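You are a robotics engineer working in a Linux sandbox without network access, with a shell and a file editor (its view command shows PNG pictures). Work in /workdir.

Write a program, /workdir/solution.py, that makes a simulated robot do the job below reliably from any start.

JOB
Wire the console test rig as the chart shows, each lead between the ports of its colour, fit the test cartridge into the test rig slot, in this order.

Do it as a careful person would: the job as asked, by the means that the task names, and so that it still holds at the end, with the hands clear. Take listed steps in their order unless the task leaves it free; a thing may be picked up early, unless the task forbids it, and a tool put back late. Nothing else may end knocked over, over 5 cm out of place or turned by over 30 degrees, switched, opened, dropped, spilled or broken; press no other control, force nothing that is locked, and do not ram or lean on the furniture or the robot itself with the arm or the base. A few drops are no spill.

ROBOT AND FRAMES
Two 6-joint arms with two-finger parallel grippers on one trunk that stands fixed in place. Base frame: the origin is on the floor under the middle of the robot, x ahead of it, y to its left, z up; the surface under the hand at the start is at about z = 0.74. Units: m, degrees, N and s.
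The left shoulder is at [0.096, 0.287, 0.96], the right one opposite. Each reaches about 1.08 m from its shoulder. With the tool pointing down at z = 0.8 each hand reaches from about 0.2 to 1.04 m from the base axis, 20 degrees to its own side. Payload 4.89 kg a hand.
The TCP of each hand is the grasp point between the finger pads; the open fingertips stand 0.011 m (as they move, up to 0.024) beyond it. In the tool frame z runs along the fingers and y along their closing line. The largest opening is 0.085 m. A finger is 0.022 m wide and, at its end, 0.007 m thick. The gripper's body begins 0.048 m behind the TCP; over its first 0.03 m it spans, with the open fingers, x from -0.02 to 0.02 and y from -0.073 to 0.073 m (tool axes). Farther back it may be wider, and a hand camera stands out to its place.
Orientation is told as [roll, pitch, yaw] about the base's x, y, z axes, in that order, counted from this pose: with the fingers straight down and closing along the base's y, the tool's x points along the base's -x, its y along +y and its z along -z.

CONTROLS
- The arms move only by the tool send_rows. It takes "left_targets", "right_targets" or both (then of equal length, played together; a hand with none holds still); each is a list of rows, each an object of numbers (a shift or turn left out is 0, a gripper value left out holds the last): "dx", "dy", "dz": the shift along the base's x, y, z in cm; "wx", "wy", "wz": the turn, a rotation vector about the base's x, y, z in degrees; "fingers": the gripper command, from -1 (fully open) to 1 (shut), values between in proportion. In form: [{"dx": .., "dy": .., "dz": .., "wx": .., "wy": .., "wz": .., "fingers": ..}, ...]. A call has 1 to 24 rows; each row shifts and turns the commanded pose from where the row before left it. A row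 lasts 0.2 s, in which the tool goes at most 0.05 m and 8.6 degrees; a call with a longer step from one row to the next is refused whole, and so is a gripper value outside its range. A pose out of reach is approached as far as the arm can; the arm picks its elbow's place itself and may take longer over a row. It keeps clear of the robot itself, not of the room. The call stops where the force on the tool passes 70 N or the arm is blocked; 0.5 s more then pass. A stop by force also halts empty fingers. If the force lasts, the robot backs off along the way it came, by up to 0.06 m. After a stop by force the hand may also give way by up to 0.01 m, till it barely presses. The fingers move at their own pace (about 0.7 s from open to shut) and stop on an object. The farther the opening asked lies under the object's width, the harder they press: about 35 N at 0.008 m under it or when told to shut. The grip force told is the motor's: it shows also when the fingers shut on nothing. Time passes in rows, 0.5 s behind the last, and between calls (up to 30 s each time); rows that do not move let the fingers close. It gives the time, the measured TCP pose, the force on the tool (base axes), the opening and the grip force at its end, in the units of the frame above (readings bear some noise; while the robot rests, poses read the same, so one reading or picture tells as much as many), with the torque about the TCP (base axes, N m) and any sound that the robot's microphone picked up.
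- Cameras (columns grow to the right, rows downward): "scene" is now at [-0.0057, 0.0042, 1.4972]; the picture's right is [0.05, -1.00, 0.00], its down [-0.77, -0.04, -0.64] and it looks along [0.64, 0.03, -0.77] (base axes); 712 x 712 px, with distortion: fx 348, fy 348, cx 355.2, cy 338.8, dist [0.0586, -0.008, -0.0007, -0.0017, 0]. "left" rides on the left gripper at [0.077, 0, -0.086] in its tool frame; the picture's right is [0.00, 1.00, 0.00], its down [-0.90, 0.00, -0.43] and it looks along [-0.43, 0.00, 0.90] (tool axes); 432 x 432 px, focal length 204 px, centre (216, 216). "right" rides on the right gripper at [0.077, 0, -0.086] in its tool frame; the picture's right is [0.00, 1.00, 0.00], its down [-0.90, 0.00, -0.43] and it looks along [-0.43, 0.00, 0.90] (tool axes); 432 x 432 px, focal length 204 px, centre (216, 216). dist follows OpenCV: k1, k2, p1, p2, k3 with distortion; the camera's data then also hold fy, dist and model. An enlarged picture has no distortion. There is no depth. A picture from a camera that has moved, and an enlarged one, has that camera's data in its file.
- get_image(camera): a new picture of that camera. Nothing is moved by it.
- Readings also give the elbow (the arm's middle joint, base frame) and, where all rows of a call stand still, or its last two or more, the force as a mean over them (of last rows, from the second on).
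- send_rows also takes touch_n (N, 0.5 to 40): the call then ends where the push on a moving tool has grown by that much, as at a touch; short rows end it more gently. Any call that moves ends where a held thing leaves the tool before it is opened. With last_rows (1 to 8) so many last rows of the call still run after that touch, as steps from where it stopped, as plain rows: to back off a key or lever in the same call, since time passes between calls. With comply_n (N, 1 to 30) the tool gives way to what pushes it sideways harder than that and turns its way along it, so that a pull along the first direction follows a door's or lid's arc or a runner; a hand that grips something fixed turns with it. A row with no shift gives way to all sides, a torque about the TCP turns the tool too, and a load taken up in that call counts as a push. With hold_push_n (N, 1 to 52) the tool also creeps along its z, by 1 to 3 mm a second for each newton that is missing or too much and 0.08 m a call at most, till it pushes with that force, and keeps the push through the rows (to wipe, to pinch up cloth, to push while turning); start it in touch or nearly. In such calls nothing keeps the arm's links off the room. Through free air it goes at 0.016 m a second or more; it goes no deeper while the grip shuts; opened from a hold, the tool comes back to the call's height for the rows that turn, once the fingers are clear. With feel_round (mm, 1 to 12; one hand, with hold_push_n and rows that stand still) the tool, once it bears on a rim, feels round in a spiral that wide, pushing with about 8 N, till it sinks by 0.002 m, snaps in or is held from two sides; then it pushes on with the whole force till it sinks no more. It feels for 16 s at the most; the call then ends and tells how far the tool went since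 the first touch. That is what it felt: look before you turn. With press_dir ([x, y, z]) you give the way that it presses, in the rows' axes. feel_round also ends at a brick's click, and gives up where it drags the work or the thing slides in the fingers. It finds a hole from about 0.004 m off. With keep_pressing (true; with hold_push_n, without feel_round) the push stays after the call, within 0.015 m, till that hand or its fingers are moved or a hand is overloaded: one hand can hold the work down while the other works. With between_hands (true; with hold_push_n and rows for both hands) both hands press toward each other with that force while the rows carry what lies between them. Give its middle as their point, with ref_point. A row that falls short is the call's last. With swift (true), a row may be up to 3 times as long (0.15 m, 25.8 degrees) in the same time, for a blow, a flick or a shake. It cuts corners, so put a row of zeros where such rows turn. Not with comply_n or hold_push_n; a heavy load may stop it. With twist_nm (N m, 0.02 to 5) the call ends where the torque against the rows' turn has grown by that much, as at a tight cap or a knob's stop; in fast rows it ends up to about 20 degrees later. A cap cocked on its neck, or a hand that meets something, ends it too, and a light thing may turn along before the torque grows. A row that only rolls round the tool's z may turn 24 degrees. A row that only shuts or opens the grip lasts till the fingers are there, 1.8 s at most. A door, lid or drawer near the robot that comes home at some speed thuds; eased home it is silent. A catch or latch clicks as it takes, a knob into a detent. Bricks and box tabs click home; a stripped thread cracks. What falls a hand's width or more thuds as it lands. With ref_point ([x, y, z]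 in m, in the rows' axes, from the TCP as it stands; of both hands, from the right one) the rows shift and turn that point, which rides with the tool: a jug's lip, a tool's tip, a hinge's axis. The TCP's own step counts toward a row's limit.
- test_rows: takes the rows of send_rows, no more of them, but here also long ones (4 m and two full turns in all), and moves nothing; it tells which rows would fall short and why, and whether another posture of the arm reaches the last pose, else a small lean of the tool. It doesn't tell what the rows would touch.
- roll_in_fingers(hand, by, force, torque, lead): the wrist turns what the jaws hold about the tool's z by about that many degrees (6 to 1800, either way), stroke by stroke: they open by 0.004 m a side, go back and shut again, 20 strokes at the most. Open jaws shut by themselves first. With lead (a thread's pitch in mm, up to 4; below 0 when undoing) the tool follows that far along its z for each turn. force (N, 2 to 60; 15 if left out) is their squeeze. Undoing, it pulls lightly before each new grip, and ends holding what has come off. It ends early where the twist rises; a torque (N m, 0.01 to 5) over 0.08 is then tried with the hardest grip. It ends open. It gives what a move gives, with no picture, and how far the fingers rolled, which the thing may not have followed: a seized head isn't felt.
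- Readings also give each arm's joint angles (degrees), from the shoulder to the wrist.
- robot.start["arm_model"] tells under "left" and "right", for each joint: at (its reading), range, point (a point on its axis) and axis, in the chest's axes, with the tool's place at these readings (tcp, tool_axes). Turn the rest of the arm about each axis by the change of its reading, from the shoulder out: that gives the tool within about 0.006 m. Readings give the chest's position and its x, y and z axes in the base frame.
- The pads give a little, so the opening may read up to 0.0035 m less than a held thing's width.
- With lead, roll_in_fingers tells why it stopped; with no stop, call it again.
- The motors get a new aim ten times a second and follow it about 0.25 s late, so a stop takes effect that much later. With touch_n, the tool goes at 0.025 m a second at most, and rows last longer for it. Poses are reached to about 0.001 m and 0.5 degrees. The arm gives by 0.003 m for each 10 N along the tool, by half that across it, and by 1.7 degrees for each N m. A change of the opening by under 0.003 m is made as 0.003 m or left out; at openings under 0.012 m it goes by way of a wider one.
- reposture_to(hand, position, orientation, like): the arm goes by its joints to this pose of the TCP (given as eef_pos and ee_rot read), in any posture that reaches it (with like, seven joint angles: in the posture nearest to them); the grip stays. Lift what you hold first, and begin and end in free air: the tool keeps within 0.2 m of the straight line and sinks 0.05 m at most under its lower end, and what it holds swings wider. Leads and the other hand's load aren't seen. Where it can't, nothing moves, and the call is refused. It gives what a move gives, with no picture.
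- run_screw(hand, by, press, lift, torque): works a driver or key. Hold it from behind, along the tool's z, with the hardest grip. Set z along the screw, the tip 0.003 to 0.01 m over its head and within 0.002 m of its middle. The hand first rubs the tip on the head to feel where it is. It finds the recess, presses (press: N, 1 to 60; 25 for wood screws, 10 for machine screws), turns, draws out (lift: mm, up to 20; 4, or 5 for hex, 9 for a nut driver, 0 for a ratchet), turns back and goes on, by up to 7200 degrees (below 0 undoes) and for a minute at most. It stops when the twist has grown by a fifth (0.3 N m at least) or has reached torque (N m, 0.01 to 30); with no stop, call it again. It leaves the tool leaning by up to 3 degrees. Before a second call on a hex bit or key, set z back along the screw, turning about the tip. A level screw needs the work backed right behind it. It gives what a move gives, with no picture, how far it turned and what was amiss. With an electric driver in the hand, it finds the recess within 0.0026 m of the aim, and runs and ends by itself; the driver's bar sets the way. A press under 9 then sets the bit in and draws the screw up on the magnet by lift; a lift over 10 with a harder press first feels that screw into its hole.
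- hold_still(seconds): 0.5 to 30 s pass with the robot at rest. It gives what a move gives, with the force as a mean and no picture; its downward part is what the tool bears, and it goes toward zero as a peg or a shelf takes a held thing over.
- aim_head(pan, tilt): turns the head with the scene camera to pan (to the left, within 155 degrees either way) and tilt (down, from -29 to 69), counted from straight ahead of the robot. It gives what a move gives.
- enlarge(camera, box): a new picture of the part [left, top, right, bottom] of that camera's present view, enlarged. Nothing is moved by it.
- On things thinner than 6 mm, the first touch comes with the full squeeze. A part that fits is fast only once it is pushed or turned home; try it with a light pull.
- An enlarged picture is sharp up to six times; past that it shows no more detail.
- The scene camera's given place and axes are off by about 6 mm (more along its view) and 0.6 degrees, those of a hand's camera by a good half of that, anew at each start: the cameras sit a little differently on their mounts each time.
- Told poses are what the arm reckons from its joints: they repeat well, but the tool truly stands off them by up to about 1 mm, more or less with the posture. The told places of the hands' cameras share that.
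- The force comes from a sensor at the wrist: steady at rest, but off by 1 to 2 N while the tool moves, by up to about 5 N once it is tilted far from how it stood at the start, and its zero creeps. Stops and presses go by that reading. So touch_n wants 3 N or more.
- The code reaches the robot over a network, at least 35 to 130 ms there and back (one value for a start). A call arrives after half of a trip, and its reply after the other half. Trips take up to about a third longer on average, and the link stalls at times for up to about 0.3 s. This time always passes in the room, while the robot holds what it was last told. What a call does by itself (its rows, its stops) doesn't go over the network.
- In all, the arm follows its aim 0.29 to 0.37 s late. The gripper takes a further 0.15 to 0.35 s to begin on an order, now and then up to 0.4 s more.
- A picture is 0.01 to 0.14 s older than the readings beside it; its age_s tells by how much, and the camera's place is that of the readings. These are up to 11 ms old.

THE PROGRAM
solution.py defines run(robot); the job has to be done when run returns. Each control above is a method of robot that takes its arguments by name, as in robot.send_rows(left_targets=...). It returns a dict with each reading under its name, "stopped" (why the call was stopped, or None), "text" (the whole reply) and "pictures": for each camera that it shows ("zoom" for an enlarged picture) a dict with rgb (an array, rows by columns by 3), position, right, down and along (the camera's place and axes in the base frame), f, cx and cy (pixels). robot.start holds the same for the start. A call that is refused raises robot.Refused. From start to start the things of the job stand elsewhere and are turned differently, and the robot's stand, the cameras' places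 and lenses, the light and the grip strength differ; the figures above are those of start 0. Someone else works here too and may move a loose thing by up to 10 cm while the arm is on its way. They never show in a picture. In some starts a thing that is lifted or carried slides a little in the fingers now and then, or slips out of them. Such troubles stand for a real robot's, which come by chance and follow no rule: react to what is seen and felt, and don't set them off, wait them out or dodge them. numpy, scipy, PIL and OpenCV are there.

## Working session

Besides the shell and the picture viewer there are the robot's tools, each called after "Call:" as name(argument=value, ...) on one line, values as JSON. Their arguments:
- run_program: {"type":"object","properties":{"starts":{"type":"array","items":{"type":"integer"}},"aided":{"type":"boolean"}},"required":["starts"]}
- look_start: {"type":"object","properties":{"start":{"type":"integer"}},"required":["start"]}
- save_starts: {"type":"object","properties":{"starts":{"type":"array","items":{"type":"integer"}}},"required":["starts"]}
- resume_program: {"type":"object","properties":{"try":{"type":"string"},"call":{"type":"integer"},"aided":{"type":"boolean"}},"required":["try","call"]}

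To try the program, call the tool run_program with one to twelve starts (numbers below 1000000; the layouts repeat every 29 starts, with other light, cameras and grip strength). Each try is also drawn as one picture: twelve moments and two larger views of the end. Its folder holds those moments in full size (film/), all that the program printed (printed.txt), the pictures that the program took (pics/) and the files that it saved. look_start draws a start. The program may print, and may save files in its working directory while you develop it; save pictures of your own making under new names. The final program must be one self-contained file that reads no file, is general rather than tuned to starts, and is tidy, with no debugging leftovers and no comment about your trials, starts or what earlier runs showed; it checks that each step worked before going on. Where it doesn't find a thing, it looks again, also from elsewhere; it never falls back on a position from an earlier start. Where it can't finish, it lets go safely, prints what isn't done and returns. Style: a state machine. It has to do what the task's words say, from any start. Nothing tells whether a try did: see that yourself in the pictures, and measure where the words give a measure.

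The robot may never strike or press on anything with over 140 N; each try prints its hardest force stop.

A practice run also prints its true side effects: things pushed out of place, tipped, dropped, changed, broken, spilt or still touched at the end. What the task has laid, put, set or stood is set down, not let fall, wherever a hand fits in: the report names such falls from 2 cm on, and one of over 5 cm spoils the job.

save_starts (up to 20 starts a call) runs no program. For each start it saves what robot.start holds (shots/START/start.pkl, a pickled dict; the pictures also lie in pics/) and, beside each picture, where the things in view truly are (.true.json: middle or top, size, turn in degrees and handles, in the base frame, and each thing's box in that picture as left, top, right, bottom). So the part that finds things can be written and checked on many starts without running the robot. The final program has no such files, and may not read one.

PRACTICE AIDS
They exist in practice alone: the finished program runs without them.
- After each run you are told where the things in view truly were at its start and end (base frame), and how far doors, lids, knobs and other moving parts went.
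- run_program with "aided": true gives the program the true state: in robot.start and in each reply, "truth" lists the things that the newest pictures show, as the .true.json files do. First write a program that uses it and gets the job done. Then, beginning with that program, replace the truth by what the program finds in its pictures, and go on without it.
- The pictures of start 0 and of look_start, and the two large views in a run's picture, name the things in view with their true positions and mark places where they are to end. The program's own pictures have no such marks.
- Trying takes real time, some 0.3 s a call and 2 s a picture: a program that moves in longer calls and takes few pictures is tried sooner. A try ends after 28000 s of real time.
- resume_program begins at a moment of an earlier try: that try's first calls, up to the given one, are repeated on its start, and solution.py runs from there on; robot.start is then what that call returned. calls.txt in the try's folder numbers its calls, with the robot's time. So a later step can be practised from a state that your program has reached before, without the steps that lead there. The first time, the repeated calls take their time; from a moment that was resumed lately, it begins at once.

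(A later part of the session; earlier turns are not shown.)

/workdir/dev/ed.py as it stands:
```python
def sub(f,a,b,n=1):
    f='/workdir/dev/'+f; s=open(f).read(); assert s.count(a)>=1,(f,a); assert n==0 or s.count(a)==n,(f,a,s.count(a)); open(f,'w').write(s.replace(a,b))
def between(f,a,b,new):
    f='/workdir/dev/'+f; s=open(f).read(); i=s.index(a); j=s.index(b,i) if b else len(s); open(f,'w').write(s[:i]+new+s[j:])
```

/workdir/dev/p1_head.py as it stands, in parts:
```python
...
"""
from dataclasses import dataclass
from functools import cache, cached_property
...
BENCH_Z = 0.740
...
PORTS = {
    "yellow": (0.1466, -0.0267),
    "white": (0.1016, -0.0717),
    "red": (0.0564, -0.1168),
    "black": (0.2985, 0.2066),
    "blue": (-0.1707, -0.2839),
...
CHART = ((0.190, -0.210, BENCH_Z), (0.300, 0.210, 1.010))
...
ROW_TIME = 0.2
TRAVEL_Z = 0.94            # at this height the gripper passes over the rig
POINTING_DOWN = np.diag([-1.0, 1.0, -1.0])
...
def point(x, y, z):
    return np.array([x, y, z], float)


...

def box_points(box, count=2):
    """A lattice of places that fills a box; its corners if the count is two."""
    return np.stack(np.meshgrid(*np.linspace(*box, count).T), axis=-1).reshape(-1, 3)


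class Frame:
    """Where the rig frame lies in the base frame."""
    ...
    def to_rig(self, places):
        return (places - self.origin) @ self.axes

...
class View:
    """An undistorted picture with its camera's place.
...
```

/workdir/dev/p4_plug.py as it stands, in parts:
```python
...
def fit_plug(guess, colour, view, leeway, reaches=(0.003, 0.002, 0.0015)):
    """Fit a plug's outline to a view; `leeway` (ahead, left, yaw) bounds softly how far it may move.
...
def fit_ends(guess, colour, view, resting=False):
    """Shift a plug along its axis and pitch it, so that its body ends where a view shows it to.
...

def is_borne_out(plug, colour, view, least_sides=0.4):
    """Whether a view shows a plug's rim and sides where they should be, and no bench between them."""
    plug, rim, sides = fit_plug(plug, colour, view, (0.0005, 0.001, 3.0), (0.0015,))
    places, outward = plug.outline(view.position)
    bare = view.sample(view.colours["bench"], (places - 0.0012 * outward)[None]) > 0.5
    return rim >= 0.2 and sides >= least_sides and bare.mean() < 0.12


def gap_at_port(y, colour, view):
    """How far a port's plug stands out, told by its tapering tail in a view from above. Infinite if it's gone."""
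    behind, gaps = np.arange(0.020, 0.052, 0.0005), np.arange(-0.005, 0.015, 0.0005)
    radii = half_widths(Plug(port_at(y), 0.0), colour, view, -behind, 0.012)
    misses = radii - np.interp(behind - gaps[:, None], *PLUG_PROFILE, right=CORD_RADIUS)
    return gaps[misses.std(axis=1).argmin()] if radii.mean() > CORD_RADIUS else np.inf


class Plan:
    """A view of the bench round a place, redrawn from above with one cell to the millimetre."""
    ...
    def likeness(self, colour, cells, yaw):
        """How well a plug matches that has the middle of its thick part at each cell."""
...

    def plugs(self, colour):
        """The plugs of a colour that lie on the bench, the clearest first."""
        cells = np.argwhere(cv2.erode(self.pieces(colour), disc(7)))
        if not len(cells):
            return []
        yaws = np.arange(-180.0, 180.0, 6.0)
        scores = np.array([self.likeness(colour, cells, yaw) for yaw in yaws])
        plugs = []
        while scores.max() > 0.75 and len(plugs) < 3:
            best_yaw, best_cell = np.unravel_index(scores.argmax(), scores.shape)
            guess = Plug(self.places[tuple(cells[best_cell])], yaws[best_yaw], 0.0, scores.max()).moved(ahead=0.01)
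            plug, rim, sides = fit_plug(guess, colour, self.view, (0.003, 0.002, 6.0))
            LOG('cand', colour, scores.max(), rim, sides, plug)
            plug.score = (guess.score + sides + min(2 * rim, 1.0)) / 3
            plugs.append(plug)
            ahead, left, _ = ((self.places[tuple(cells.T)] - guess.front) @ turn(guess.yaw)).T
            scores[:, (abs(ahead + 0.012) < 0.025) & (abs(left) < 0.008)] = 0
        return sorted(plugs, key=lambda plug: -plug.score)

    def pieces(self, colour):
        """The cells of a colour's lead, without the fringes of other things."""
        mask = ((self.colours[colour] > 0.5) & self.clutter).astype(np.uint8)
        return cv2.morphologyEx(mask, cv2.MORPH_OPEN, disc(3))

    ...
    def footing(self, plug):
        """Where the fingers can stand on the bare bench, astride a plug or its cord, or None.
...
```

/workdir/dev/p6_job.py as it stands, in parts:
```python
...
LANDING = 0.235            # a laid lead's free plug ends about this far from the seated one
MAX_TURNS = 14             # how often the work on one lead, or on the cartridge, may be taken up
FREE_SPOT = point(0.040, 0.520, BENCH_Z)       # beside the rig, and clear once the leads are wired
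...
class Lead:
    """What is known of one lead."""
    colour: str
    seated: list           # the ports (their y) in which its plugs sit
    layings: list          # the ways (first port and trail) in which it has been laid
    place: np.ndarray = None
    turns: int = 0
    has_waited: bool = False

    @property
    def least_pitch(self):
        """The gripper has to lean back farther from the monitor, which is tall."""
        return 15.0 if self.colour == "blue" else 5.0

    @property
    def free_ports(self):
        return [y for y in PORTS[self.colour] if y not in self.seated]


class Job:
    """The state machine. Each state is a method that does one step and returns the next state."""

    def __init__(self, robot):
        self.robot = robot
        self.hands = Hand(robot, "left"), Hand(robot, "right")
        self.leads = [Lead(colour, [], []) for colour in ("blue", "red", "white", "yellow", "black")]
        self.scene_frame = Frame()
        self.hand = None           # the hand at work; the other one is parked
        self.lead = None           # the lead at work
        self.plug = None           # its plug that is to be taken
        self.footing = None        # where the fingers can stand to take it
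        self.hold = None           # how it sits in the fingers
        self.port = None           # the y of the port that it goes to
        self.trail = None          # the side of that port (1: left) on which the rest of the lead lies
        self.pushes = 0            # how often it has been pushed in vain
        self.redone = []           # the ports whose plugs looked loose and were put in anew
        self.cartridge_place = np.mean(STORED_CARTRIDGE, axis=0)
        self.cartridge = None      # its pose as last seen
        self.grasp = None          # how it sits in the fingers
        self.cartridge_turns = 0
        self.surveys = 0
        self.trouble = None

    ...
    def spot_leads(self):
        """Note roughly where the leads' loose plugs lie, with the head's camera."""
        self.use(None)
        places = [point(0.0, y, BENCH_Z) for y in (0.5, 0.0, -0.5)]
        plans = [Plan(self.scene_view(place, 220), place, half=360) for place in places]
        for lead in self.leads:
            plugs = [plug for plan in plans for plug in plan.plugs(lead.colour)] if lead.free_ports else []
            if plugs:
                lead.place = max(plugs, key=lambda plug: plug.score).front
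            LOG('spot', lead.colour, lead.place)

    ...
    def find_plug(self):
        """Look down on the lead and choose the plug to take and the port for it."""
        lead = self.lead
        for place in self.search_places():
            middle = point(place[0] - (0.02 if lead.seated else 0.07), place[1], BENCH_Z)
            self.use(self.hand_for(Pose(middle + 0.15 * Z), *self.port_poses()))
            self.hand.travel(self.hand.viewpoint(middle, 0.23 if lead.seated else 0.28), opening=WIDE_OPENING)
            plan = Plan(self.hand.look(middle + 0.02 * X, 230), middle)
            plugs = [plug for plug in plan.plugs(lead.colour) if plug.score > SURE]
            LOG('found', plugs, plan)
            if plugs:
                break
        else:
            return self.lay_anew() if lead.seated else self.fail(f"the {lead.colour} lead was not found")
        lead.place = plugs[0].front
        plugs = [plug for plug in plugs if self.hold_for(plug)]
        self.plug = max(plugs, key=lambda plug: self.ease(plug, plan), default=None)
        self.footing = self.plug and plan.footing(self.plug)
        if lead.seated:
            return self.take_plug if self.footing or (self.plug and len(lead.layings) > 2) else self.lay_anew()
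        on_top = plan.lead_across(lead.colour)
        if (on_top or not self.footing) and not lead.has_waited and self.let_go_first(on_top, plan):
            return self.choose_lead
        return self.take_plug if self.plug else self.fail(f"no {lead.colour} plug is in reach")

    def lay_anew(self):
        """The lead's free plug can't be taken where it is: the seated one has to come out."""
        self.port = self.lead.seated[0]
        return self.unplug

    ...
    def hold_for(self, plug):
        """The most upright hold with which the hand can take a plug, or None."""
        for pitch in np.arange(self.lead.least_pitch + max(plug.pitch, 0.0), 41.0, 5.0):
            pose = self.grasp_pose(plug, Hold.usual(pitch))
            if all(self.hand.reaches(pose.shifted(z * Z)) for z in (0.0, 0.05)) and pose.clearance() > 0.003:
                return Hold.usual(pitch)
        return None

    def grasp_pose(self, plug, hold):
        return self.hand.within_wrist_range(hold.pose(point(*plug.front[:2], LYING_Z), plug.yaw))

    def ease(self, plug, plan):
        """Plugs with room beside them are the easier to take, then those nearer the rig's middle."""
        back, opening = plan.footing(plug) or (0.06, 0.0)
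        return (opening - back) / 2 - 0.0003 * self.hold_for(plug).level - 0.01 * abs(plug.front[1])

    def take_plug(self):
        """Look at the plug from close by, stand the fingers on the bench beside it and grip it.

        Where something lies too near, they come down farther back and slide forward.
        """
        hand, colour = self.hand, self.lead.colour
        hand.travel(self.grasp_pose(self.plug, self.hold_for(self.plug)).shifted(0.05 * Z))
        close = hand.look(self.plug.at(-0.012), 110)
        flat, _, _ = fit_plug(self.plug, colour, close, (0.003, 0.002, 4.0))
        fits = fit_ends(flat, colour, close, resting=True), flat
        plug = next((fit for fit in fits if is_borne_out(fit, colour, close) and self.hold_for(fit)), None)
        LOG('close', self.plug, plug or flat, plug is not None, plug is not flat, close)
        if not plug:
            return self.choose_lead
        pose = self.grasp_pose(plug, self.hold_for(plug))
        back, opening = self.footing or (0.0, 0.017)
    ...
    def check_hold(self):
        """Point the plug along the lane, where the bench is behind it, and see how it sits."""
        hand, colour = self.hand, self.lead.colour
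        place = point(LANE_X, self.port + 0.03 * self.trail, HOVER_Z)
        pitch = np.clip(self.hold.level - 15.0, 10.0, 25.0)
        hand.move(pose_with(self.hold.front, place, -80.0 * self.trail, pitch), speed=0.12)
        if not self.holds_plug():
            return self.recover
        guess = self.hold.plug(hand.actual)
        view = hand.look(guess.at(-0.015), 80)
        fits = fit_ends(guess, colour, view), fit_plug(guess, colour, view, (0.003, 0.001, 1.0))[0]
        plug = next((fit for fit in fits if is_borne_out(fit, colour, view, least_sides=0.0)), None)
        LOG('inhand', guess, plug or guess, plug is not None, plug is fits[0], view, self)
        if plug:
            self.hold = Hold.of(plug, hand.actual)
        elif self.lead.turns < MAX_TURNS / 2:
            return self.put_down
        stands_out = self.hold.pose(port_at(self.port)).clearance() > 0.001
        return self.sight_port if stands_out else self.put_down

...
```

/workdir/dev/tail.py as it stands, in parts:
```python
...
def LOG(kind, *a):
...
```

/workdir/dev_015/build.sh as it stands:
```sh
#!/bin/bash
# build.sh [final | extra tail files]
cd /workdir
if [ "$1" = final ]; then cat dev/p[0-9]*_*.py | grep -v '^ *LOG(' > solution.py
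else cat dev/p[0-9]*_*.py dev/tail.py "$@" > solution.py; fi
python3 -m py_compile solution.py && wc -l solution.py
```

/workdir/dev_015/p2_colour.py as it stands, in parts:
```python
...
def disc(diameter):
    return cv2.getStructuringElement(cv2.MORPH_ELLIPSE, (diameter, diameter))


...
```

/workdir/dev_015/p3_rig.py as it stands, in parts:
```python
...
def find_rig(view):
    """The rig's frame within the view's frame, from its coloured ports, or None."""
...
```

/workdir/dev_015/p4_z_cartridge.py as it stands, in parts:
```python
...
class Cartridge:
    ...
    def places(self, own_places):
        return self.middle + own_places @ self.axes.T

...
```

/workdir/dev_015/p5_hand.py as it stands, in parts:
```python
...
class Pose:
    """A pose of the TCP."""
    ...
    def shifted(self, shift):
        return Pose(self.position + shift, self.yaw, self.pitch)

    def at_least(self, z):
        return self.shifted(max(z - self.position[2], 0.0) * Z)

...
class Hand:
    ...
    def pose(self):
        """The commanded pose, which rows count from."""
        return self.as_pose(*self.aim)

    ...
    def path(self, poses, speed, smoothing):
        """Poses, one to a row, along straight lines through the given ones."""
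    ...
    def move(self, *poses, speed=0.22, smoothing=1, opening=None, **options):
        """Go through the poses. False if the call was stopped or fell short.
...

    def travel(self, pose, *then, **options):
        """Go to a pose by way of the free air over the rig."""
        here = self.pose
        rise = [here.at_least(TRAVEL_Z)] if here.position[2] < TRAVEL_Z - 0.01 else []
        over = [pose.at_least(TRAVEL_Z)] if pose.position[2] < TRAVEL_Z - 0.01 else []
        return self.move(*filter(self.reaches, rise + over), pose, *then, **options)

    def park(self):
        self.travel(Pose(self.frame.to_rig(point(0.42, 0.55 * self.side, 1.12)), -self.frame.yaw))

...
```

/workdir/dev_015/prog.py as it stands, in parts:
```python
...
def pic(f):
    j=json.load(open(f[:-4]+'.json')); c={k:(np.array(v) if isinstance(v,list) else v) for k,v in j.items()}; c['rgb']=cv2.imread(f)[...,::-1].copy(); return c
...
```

View /workdir/tmp/a.png

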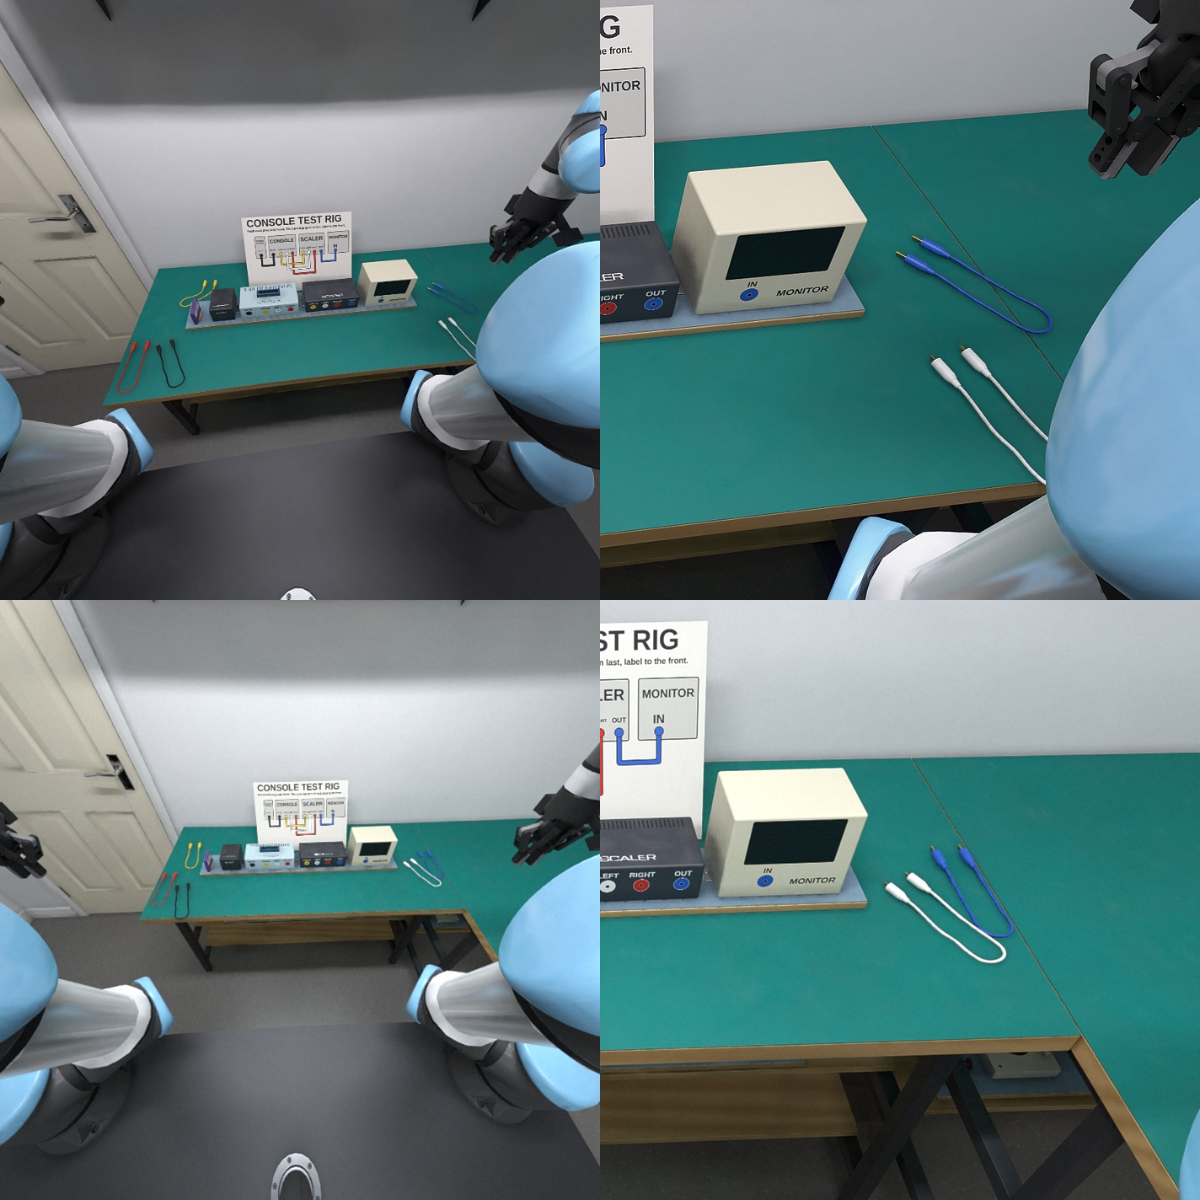

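```bash
cd /workdir/dev && cat > t17.py <<'E'
from prog import *
for run in ['018_start17','018_start18','018_start2','017_start0','017_start9']:
    d=f'/workdir/runs/{run}/pics/'
    sc=sorted(glob.glob(d+'*_scene.png'))
    z=[d+'%03d_zoom.png'%(int(os.path.basename(f)[:3])+1) for f in sc]
    frame=find_rig(View(pic(z[1]),Frame()))
    out={}
    for f,y in zip(z[2:5],(0.5,0,-0.5)):
        plan=Plan(View(pic(f),frame),point(0,y,BENCH_Z),half=360)
        for c in PORTS:
            cells=np.argwhere(cv2.erode(plan.pieces(c),disc(7)))
            if len(cells):
                s=np.array([plan.likeness(c,cells,yaw) for yaw in np.arange(-180,180,6.)]); i=np.unravel_index(s.argmax(),s.shape)[1]
                out.setdefault(c,[]).append((y,round(s.max(),2),plan.places[tuple(cells[i])][:2].round(2).tolist()))
    print(run); [print('  ',c,[(a,float(b),p) for a,b,p in out.get(c,[])]) for c in PORTS]
E
python3 t17.py
```

```text
018_start17
   yellow [(0.5, 1.0800000429153442, [0.2, 0.35]), (0, 0.9700000286102295, [0.2, 0.35])]
   white [(0.5, 0.4099999964237213, [-0.26, 0.56]), (-0.5, 0.9700000286102295, [-0.1, -0.48])]
   red [(0.5, 1.0700000524520874, [-0.06, 0.58])]
   black [(0.5, 1.1799999475479126, [-0.08, 0.5]), (-0.5, 0.6800000071525574, [-0.25, -0.5])]
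   blue [(-0.5, 0.7400000095367432, [0.06, -0.53])]
018_start18
   yellow [(0.5, 0.9599999785423279, [0.2, 0.48])]
   white [(0.5, 0.6800000071525574, [0.36, 0.25]), (0, 0.6700000166893005, [0.36, 0.25]), (-0.5, 0.7300000190734863, [-0.12, -0.54])]
   red [(0.5, 0.9599999785423279, [-0.0, 0.54])]
   black [(0.5, 1.0399999618530273, [-0.07, 0.47]), (-0.5, 0.5099999904632568, [-0.32, -0.43])]
   blue [(-0.5, 0.7900000214576721, [0.09, -0.57])]
018_start2
   yellow [(0.5, 0.8799999952316284, [0.27, 0.45])]
   white [(-0.5, 0.9700000286102295, [-0.05, -0.48])]
   red [(0.5, 0.9800000190734863, [0.0, 0.56])]
   black [(0.5, 1.090000033378601, [-0.01, 0.47]), (-0.5, 0.6299999952316284, [-0.21, -0.47])]
   blue [(-0.5, 0.9800000190734863, [0.11, -0.48])]
017_start0
   yellow [(0.5, 0.9900000095367432, [0.01, 0.58])]
   white [(0, 0.41999998688697815, [0.36, -0.32]), (-0.5, 0.9399999976158142, [-0.11, -0.44])]
   red [(0.5, 0.9700000286102295, [-0.03, 0.55])]
   black [(0.5, 1.1299999952316284, [-0.04, 0.53]), (-0.5, 0.6000000238418579, [-0.3, -0.43])]
   blue [(-0.5, 0.9300000071525574, [0.07, -0.52])]
017_start9
   yellow [(0.5, 1.0399999618530273, [0.25, 0.45])]
   white [(0.5, 0.4300000071525574, [0.36, 0.32]), (0, 0.4300000071525574, [0.35, 0.35]), (-0.5, 0.8999999761581421, [0.09, -0.48])]
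   red [(0.5, 1.0800000429153442, [-0.1, 0.47])]
   black [(0.5, 1.100000023841858, [-0.03, 0.49]), (-0.5, 0.25999999046325684, [-0.21, -0.47])]
   blue [(-0.5, 0.9900000095367432, [0.16, -0.53])]
```

```bash
cd /workdir/dev && python3 - <<'E'
from ed import *
between('p4_plug.py','def is_borne_out','def gap_at_port','''def is_borne_out(plug, colour, view, least_sides=0.4):
    """Whether a view shows a plug's rim and sides where they should be."""
    _, rim, sides = fit_plug(plug, colour, view, (0.0005, 0.001, 3.0), (0.0015,))
    return rim >= 0.2 and sides >= least_sides


''')
sub('p4_plug.py','def plugs(self, colour):','def plugs(self, colour, least_likeness=0.75):')
sub('p4_plug.py','scores.max() > 0.75 and','scores.max() > least_likeness and')
sub('p6_job.py','plan.plugs(lead.colour)] if lead.free_ports','plan.plugs(lead.colour, 0.6)] if lead.free_ports')
sub('p1_head.py','from dataclasses import dataclass','from dataclasses import dataclass, field')
between('p6_job.py','    seated: list ','    place: np.ndarray = None','''    seated: list = field(default_factory=list)     # the ports (their y) in which its plugs sit
    layings: list = field(default_factory=list)    # the ways (first port and trail) in which it was laid
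    reached: list = field(default_factory=list)    # the places at which a hand has gone for its plugs
''')
sub('p6_job.py','''    place: np.ndarray = None
    turns: int = 0
    has_waited: bool = False
''','''    place: np.ndarray = None                       # roughly where a loose plug of it lies
    turns: int = 0                                 # how often the work on it was taken up
    has_waited: bool = False                       # whether another lead was let go before it
''')
sub('p6_job.py','''        return [y for y in PORTS[self.colour] if y not in self.seated]
''','''        return [y for y in PORTS[self.colour] if y not in self.seated]

    def tries_at(self, plug):
        """How often a hand has gone for a plug where it now lies."""
        return sum(np.linalg.norm(plug.front - place) < 0.01 for place in self.reached)
''')
sub('p6_job.py','Lead(colour, [], [])','Lead(colour)')
sub('p6_job.py','''            return self.take_plug if self.footing or (self.plug and len(lead.layings) > 2) else self.lay_anew()
''','''            is_promising = self.plug and lead.tries_at(self.plug) < 2 and (self.footing or len(lead.layings) > 2)
            return self.take_plug if is_promising else self.lay_anew()
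''')
between('p6_job.py','    def ease(','    def take_plug','''    def ease(self, plug, plan):
        """Untried plugs with room beside them are the easiest to take, then those nearer the rig's middle."""
        back, opening = plan.footing(plug) or (0.06, 0.0)
        return ((opening - back) / 2 - 0.03 * self.lead.tries_at(plug)
                - 0.0003 * self.hold_for(plug).level - 0.01 * abs(plug.front[1]))

''')
sub('p6_job.py','''        hand, colour = self.hand, self.lead.colour
        hand.travel(self.grasp_pose(''','''        hand, colour = self.hand, self.lead.colour
        self.lead.reached.append(self.plug.front)
        hand.travel(self.grasp_pose(''')
sub('p6_job.py','''        fits = fit_ends(guess, colour, view), fit_plug(guess, colour, view, (0.003, 0.001, 1.0))[0]
        plug = next((fit for fit in fits if is_borne_out(fit, colour, view, least_sides=0.0)), None)
        LOG('inhand', guess, plug or guess, plug is not None, plug is fits[0], view, self)
''','''        fits = fit_ends(guess, colour, view), fit_plug(guess, colour, view, (0.003, 0.001, 1.0))[0]
        likely = [fit for fit in fits if abs(fit.pitch - guess.pitch) < MOST_PIVOT]
        plug = next((fit for fit in likely if is_borne_out(fit, colour, view, least_sides=0.0)), None)
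        LOG('inhand', guess, plug or guess, plug is not None, plug is fits[0], view, self)
''')
sub('p6_job.py','''MAX_TURNS = 14 ''','''MOST_PIVOT = 9.0           # a plug that seems to have turned farther in the fingers is misread
MAX_TURNS = 14 ''')
sub('p6_job.py','''            middle = point(place[0] - (0.02 if lead.seated else 0.07), place[1], BENCH_Z)
''','''            middle = clear_of_chart(point(place[0] - (0.02 if lead.seated else 0.07), place[1], BENCH_Z))
''')
sub('p1_head.py','''def box_points(''','''def clear_of_chart(place):
    """The place itself or, if the hand can't stand over it for the chart, the nearest one beside that."""
    x, y, z = place
    return point(x, np.copysign(max(abs(y), CHART[1][1] + 0.11), y), z) if x > CHART[0][0] - 0.14 else place


def box_points(''')
between('p5_hand.py','    def travel(','    def park(','''    def travel(self, pose, **options):
        """Go to a pose by way of the free air over the rig and in front of the chart."""
        def way_out(end):
            way = [end.at_least(TRAVEL_Z)] if end.position[2] < TRAVEL_Z - 0.01 else []
            if end.position[0] > TRAVEL_X + 0.01 and abs(self.pose.position[1] - pose.position[1]) > 0.1:
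                way.append(end.at_least(TRAVEL_Z).shifted((TRAVEL_X - end.position[0]) * X))
            return way

        return self.move(*filter(self.reaches, way_out(self.pose) + way_out(pose)[::-1]), pose, **options)

''')
sub('p1_head.py','''TRAVEL_Z = 0.94 ''','''TRAVEL_X = 0.11            # this far in, the gripper passes in front of the chart
TRAVEL_Z = 0.94 ''')
E
grep -n "travel(" p6_job.py p5*.py
```

```text
p6_job.py:121:                hand.travel(hand.viewpoint(port_at(0.015), distance, 0.0, pitch), opening=MAX_OPENING)
p6_job.py:188:            self.hand.travel(self.hand.viewpoint(middle, 0.23 if lead.seated else 0.28), opening=WIDE_OPENING)
p6_job.py:256:        hand.travel(self.grasp_pose(self.plug, self.hold_for(self.plug)).shifted(0.05 * Z))
p6_job.py:449:        hand.travel(pose.shifted(0.03 * Z), opening=WIDE_OPENING)
p6_job.py:463:            self.hand.travel(self.hand.viewpoint(place, 0.26))
p6_job.py:482:            hand.travel(hand.viewpoint(SLOT, distance))
p6_job.py:511:            hand.travel(hand.viewpoint(place, 0.28), opening=MAX_OPENING)
p6_job.py:524:            hand.travel(pose)
p6_job.py:553:        hand.travel(grasp.pose.backed_off(0.05), opening=grasp.opening)
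p6_job.py:584:        hand.travel(pose.shifted(0.025 * Z), speed=0.1)
p6_job.py:615:            self.hand.travel(self.hand.viewpoint(fitted.middle, 0.24, 0.0, pitch), opening=MAX_OPENING)
p5_hand.py:203:    def travel(self, pose, **options):
p5_hand.py:214:        self.travel(Pose(self.frame.to_rig(point(0.42, 0.55 * self.side, 1.12)), -self.frame.yaw))
```

```bash
cd /workdir/dev && python3 - <<'E'
from ed import *
sub('p5_hand.py','''        self.travel(Pose(self.frame.to_rig(point(0.42, 0.55 * self.side, 1.12)), -self.frame.yaw))''',
'''        aside = Pose(self.frame.to_rig(point(0.42, 0.55 * self.side, 1.12)), -self.frame.yaw)
        self.move(self.pose.at_least(TRAVEL_Z), aside)''')
sub('p1_head.py','TRAVEL_X = 0.11 ','TRAVEL_X = 0.125')
E
grep -n TRAVEL_ p1_head.py; cd .. && dev/build.sh
```

```text
77:TRAVEL_X = 0.125           # this far in, the gripper passes in front of the chart
78:TRAVEL_Z = 0.94            # at this height the gripper passes over the rig
1661 solution.py
```

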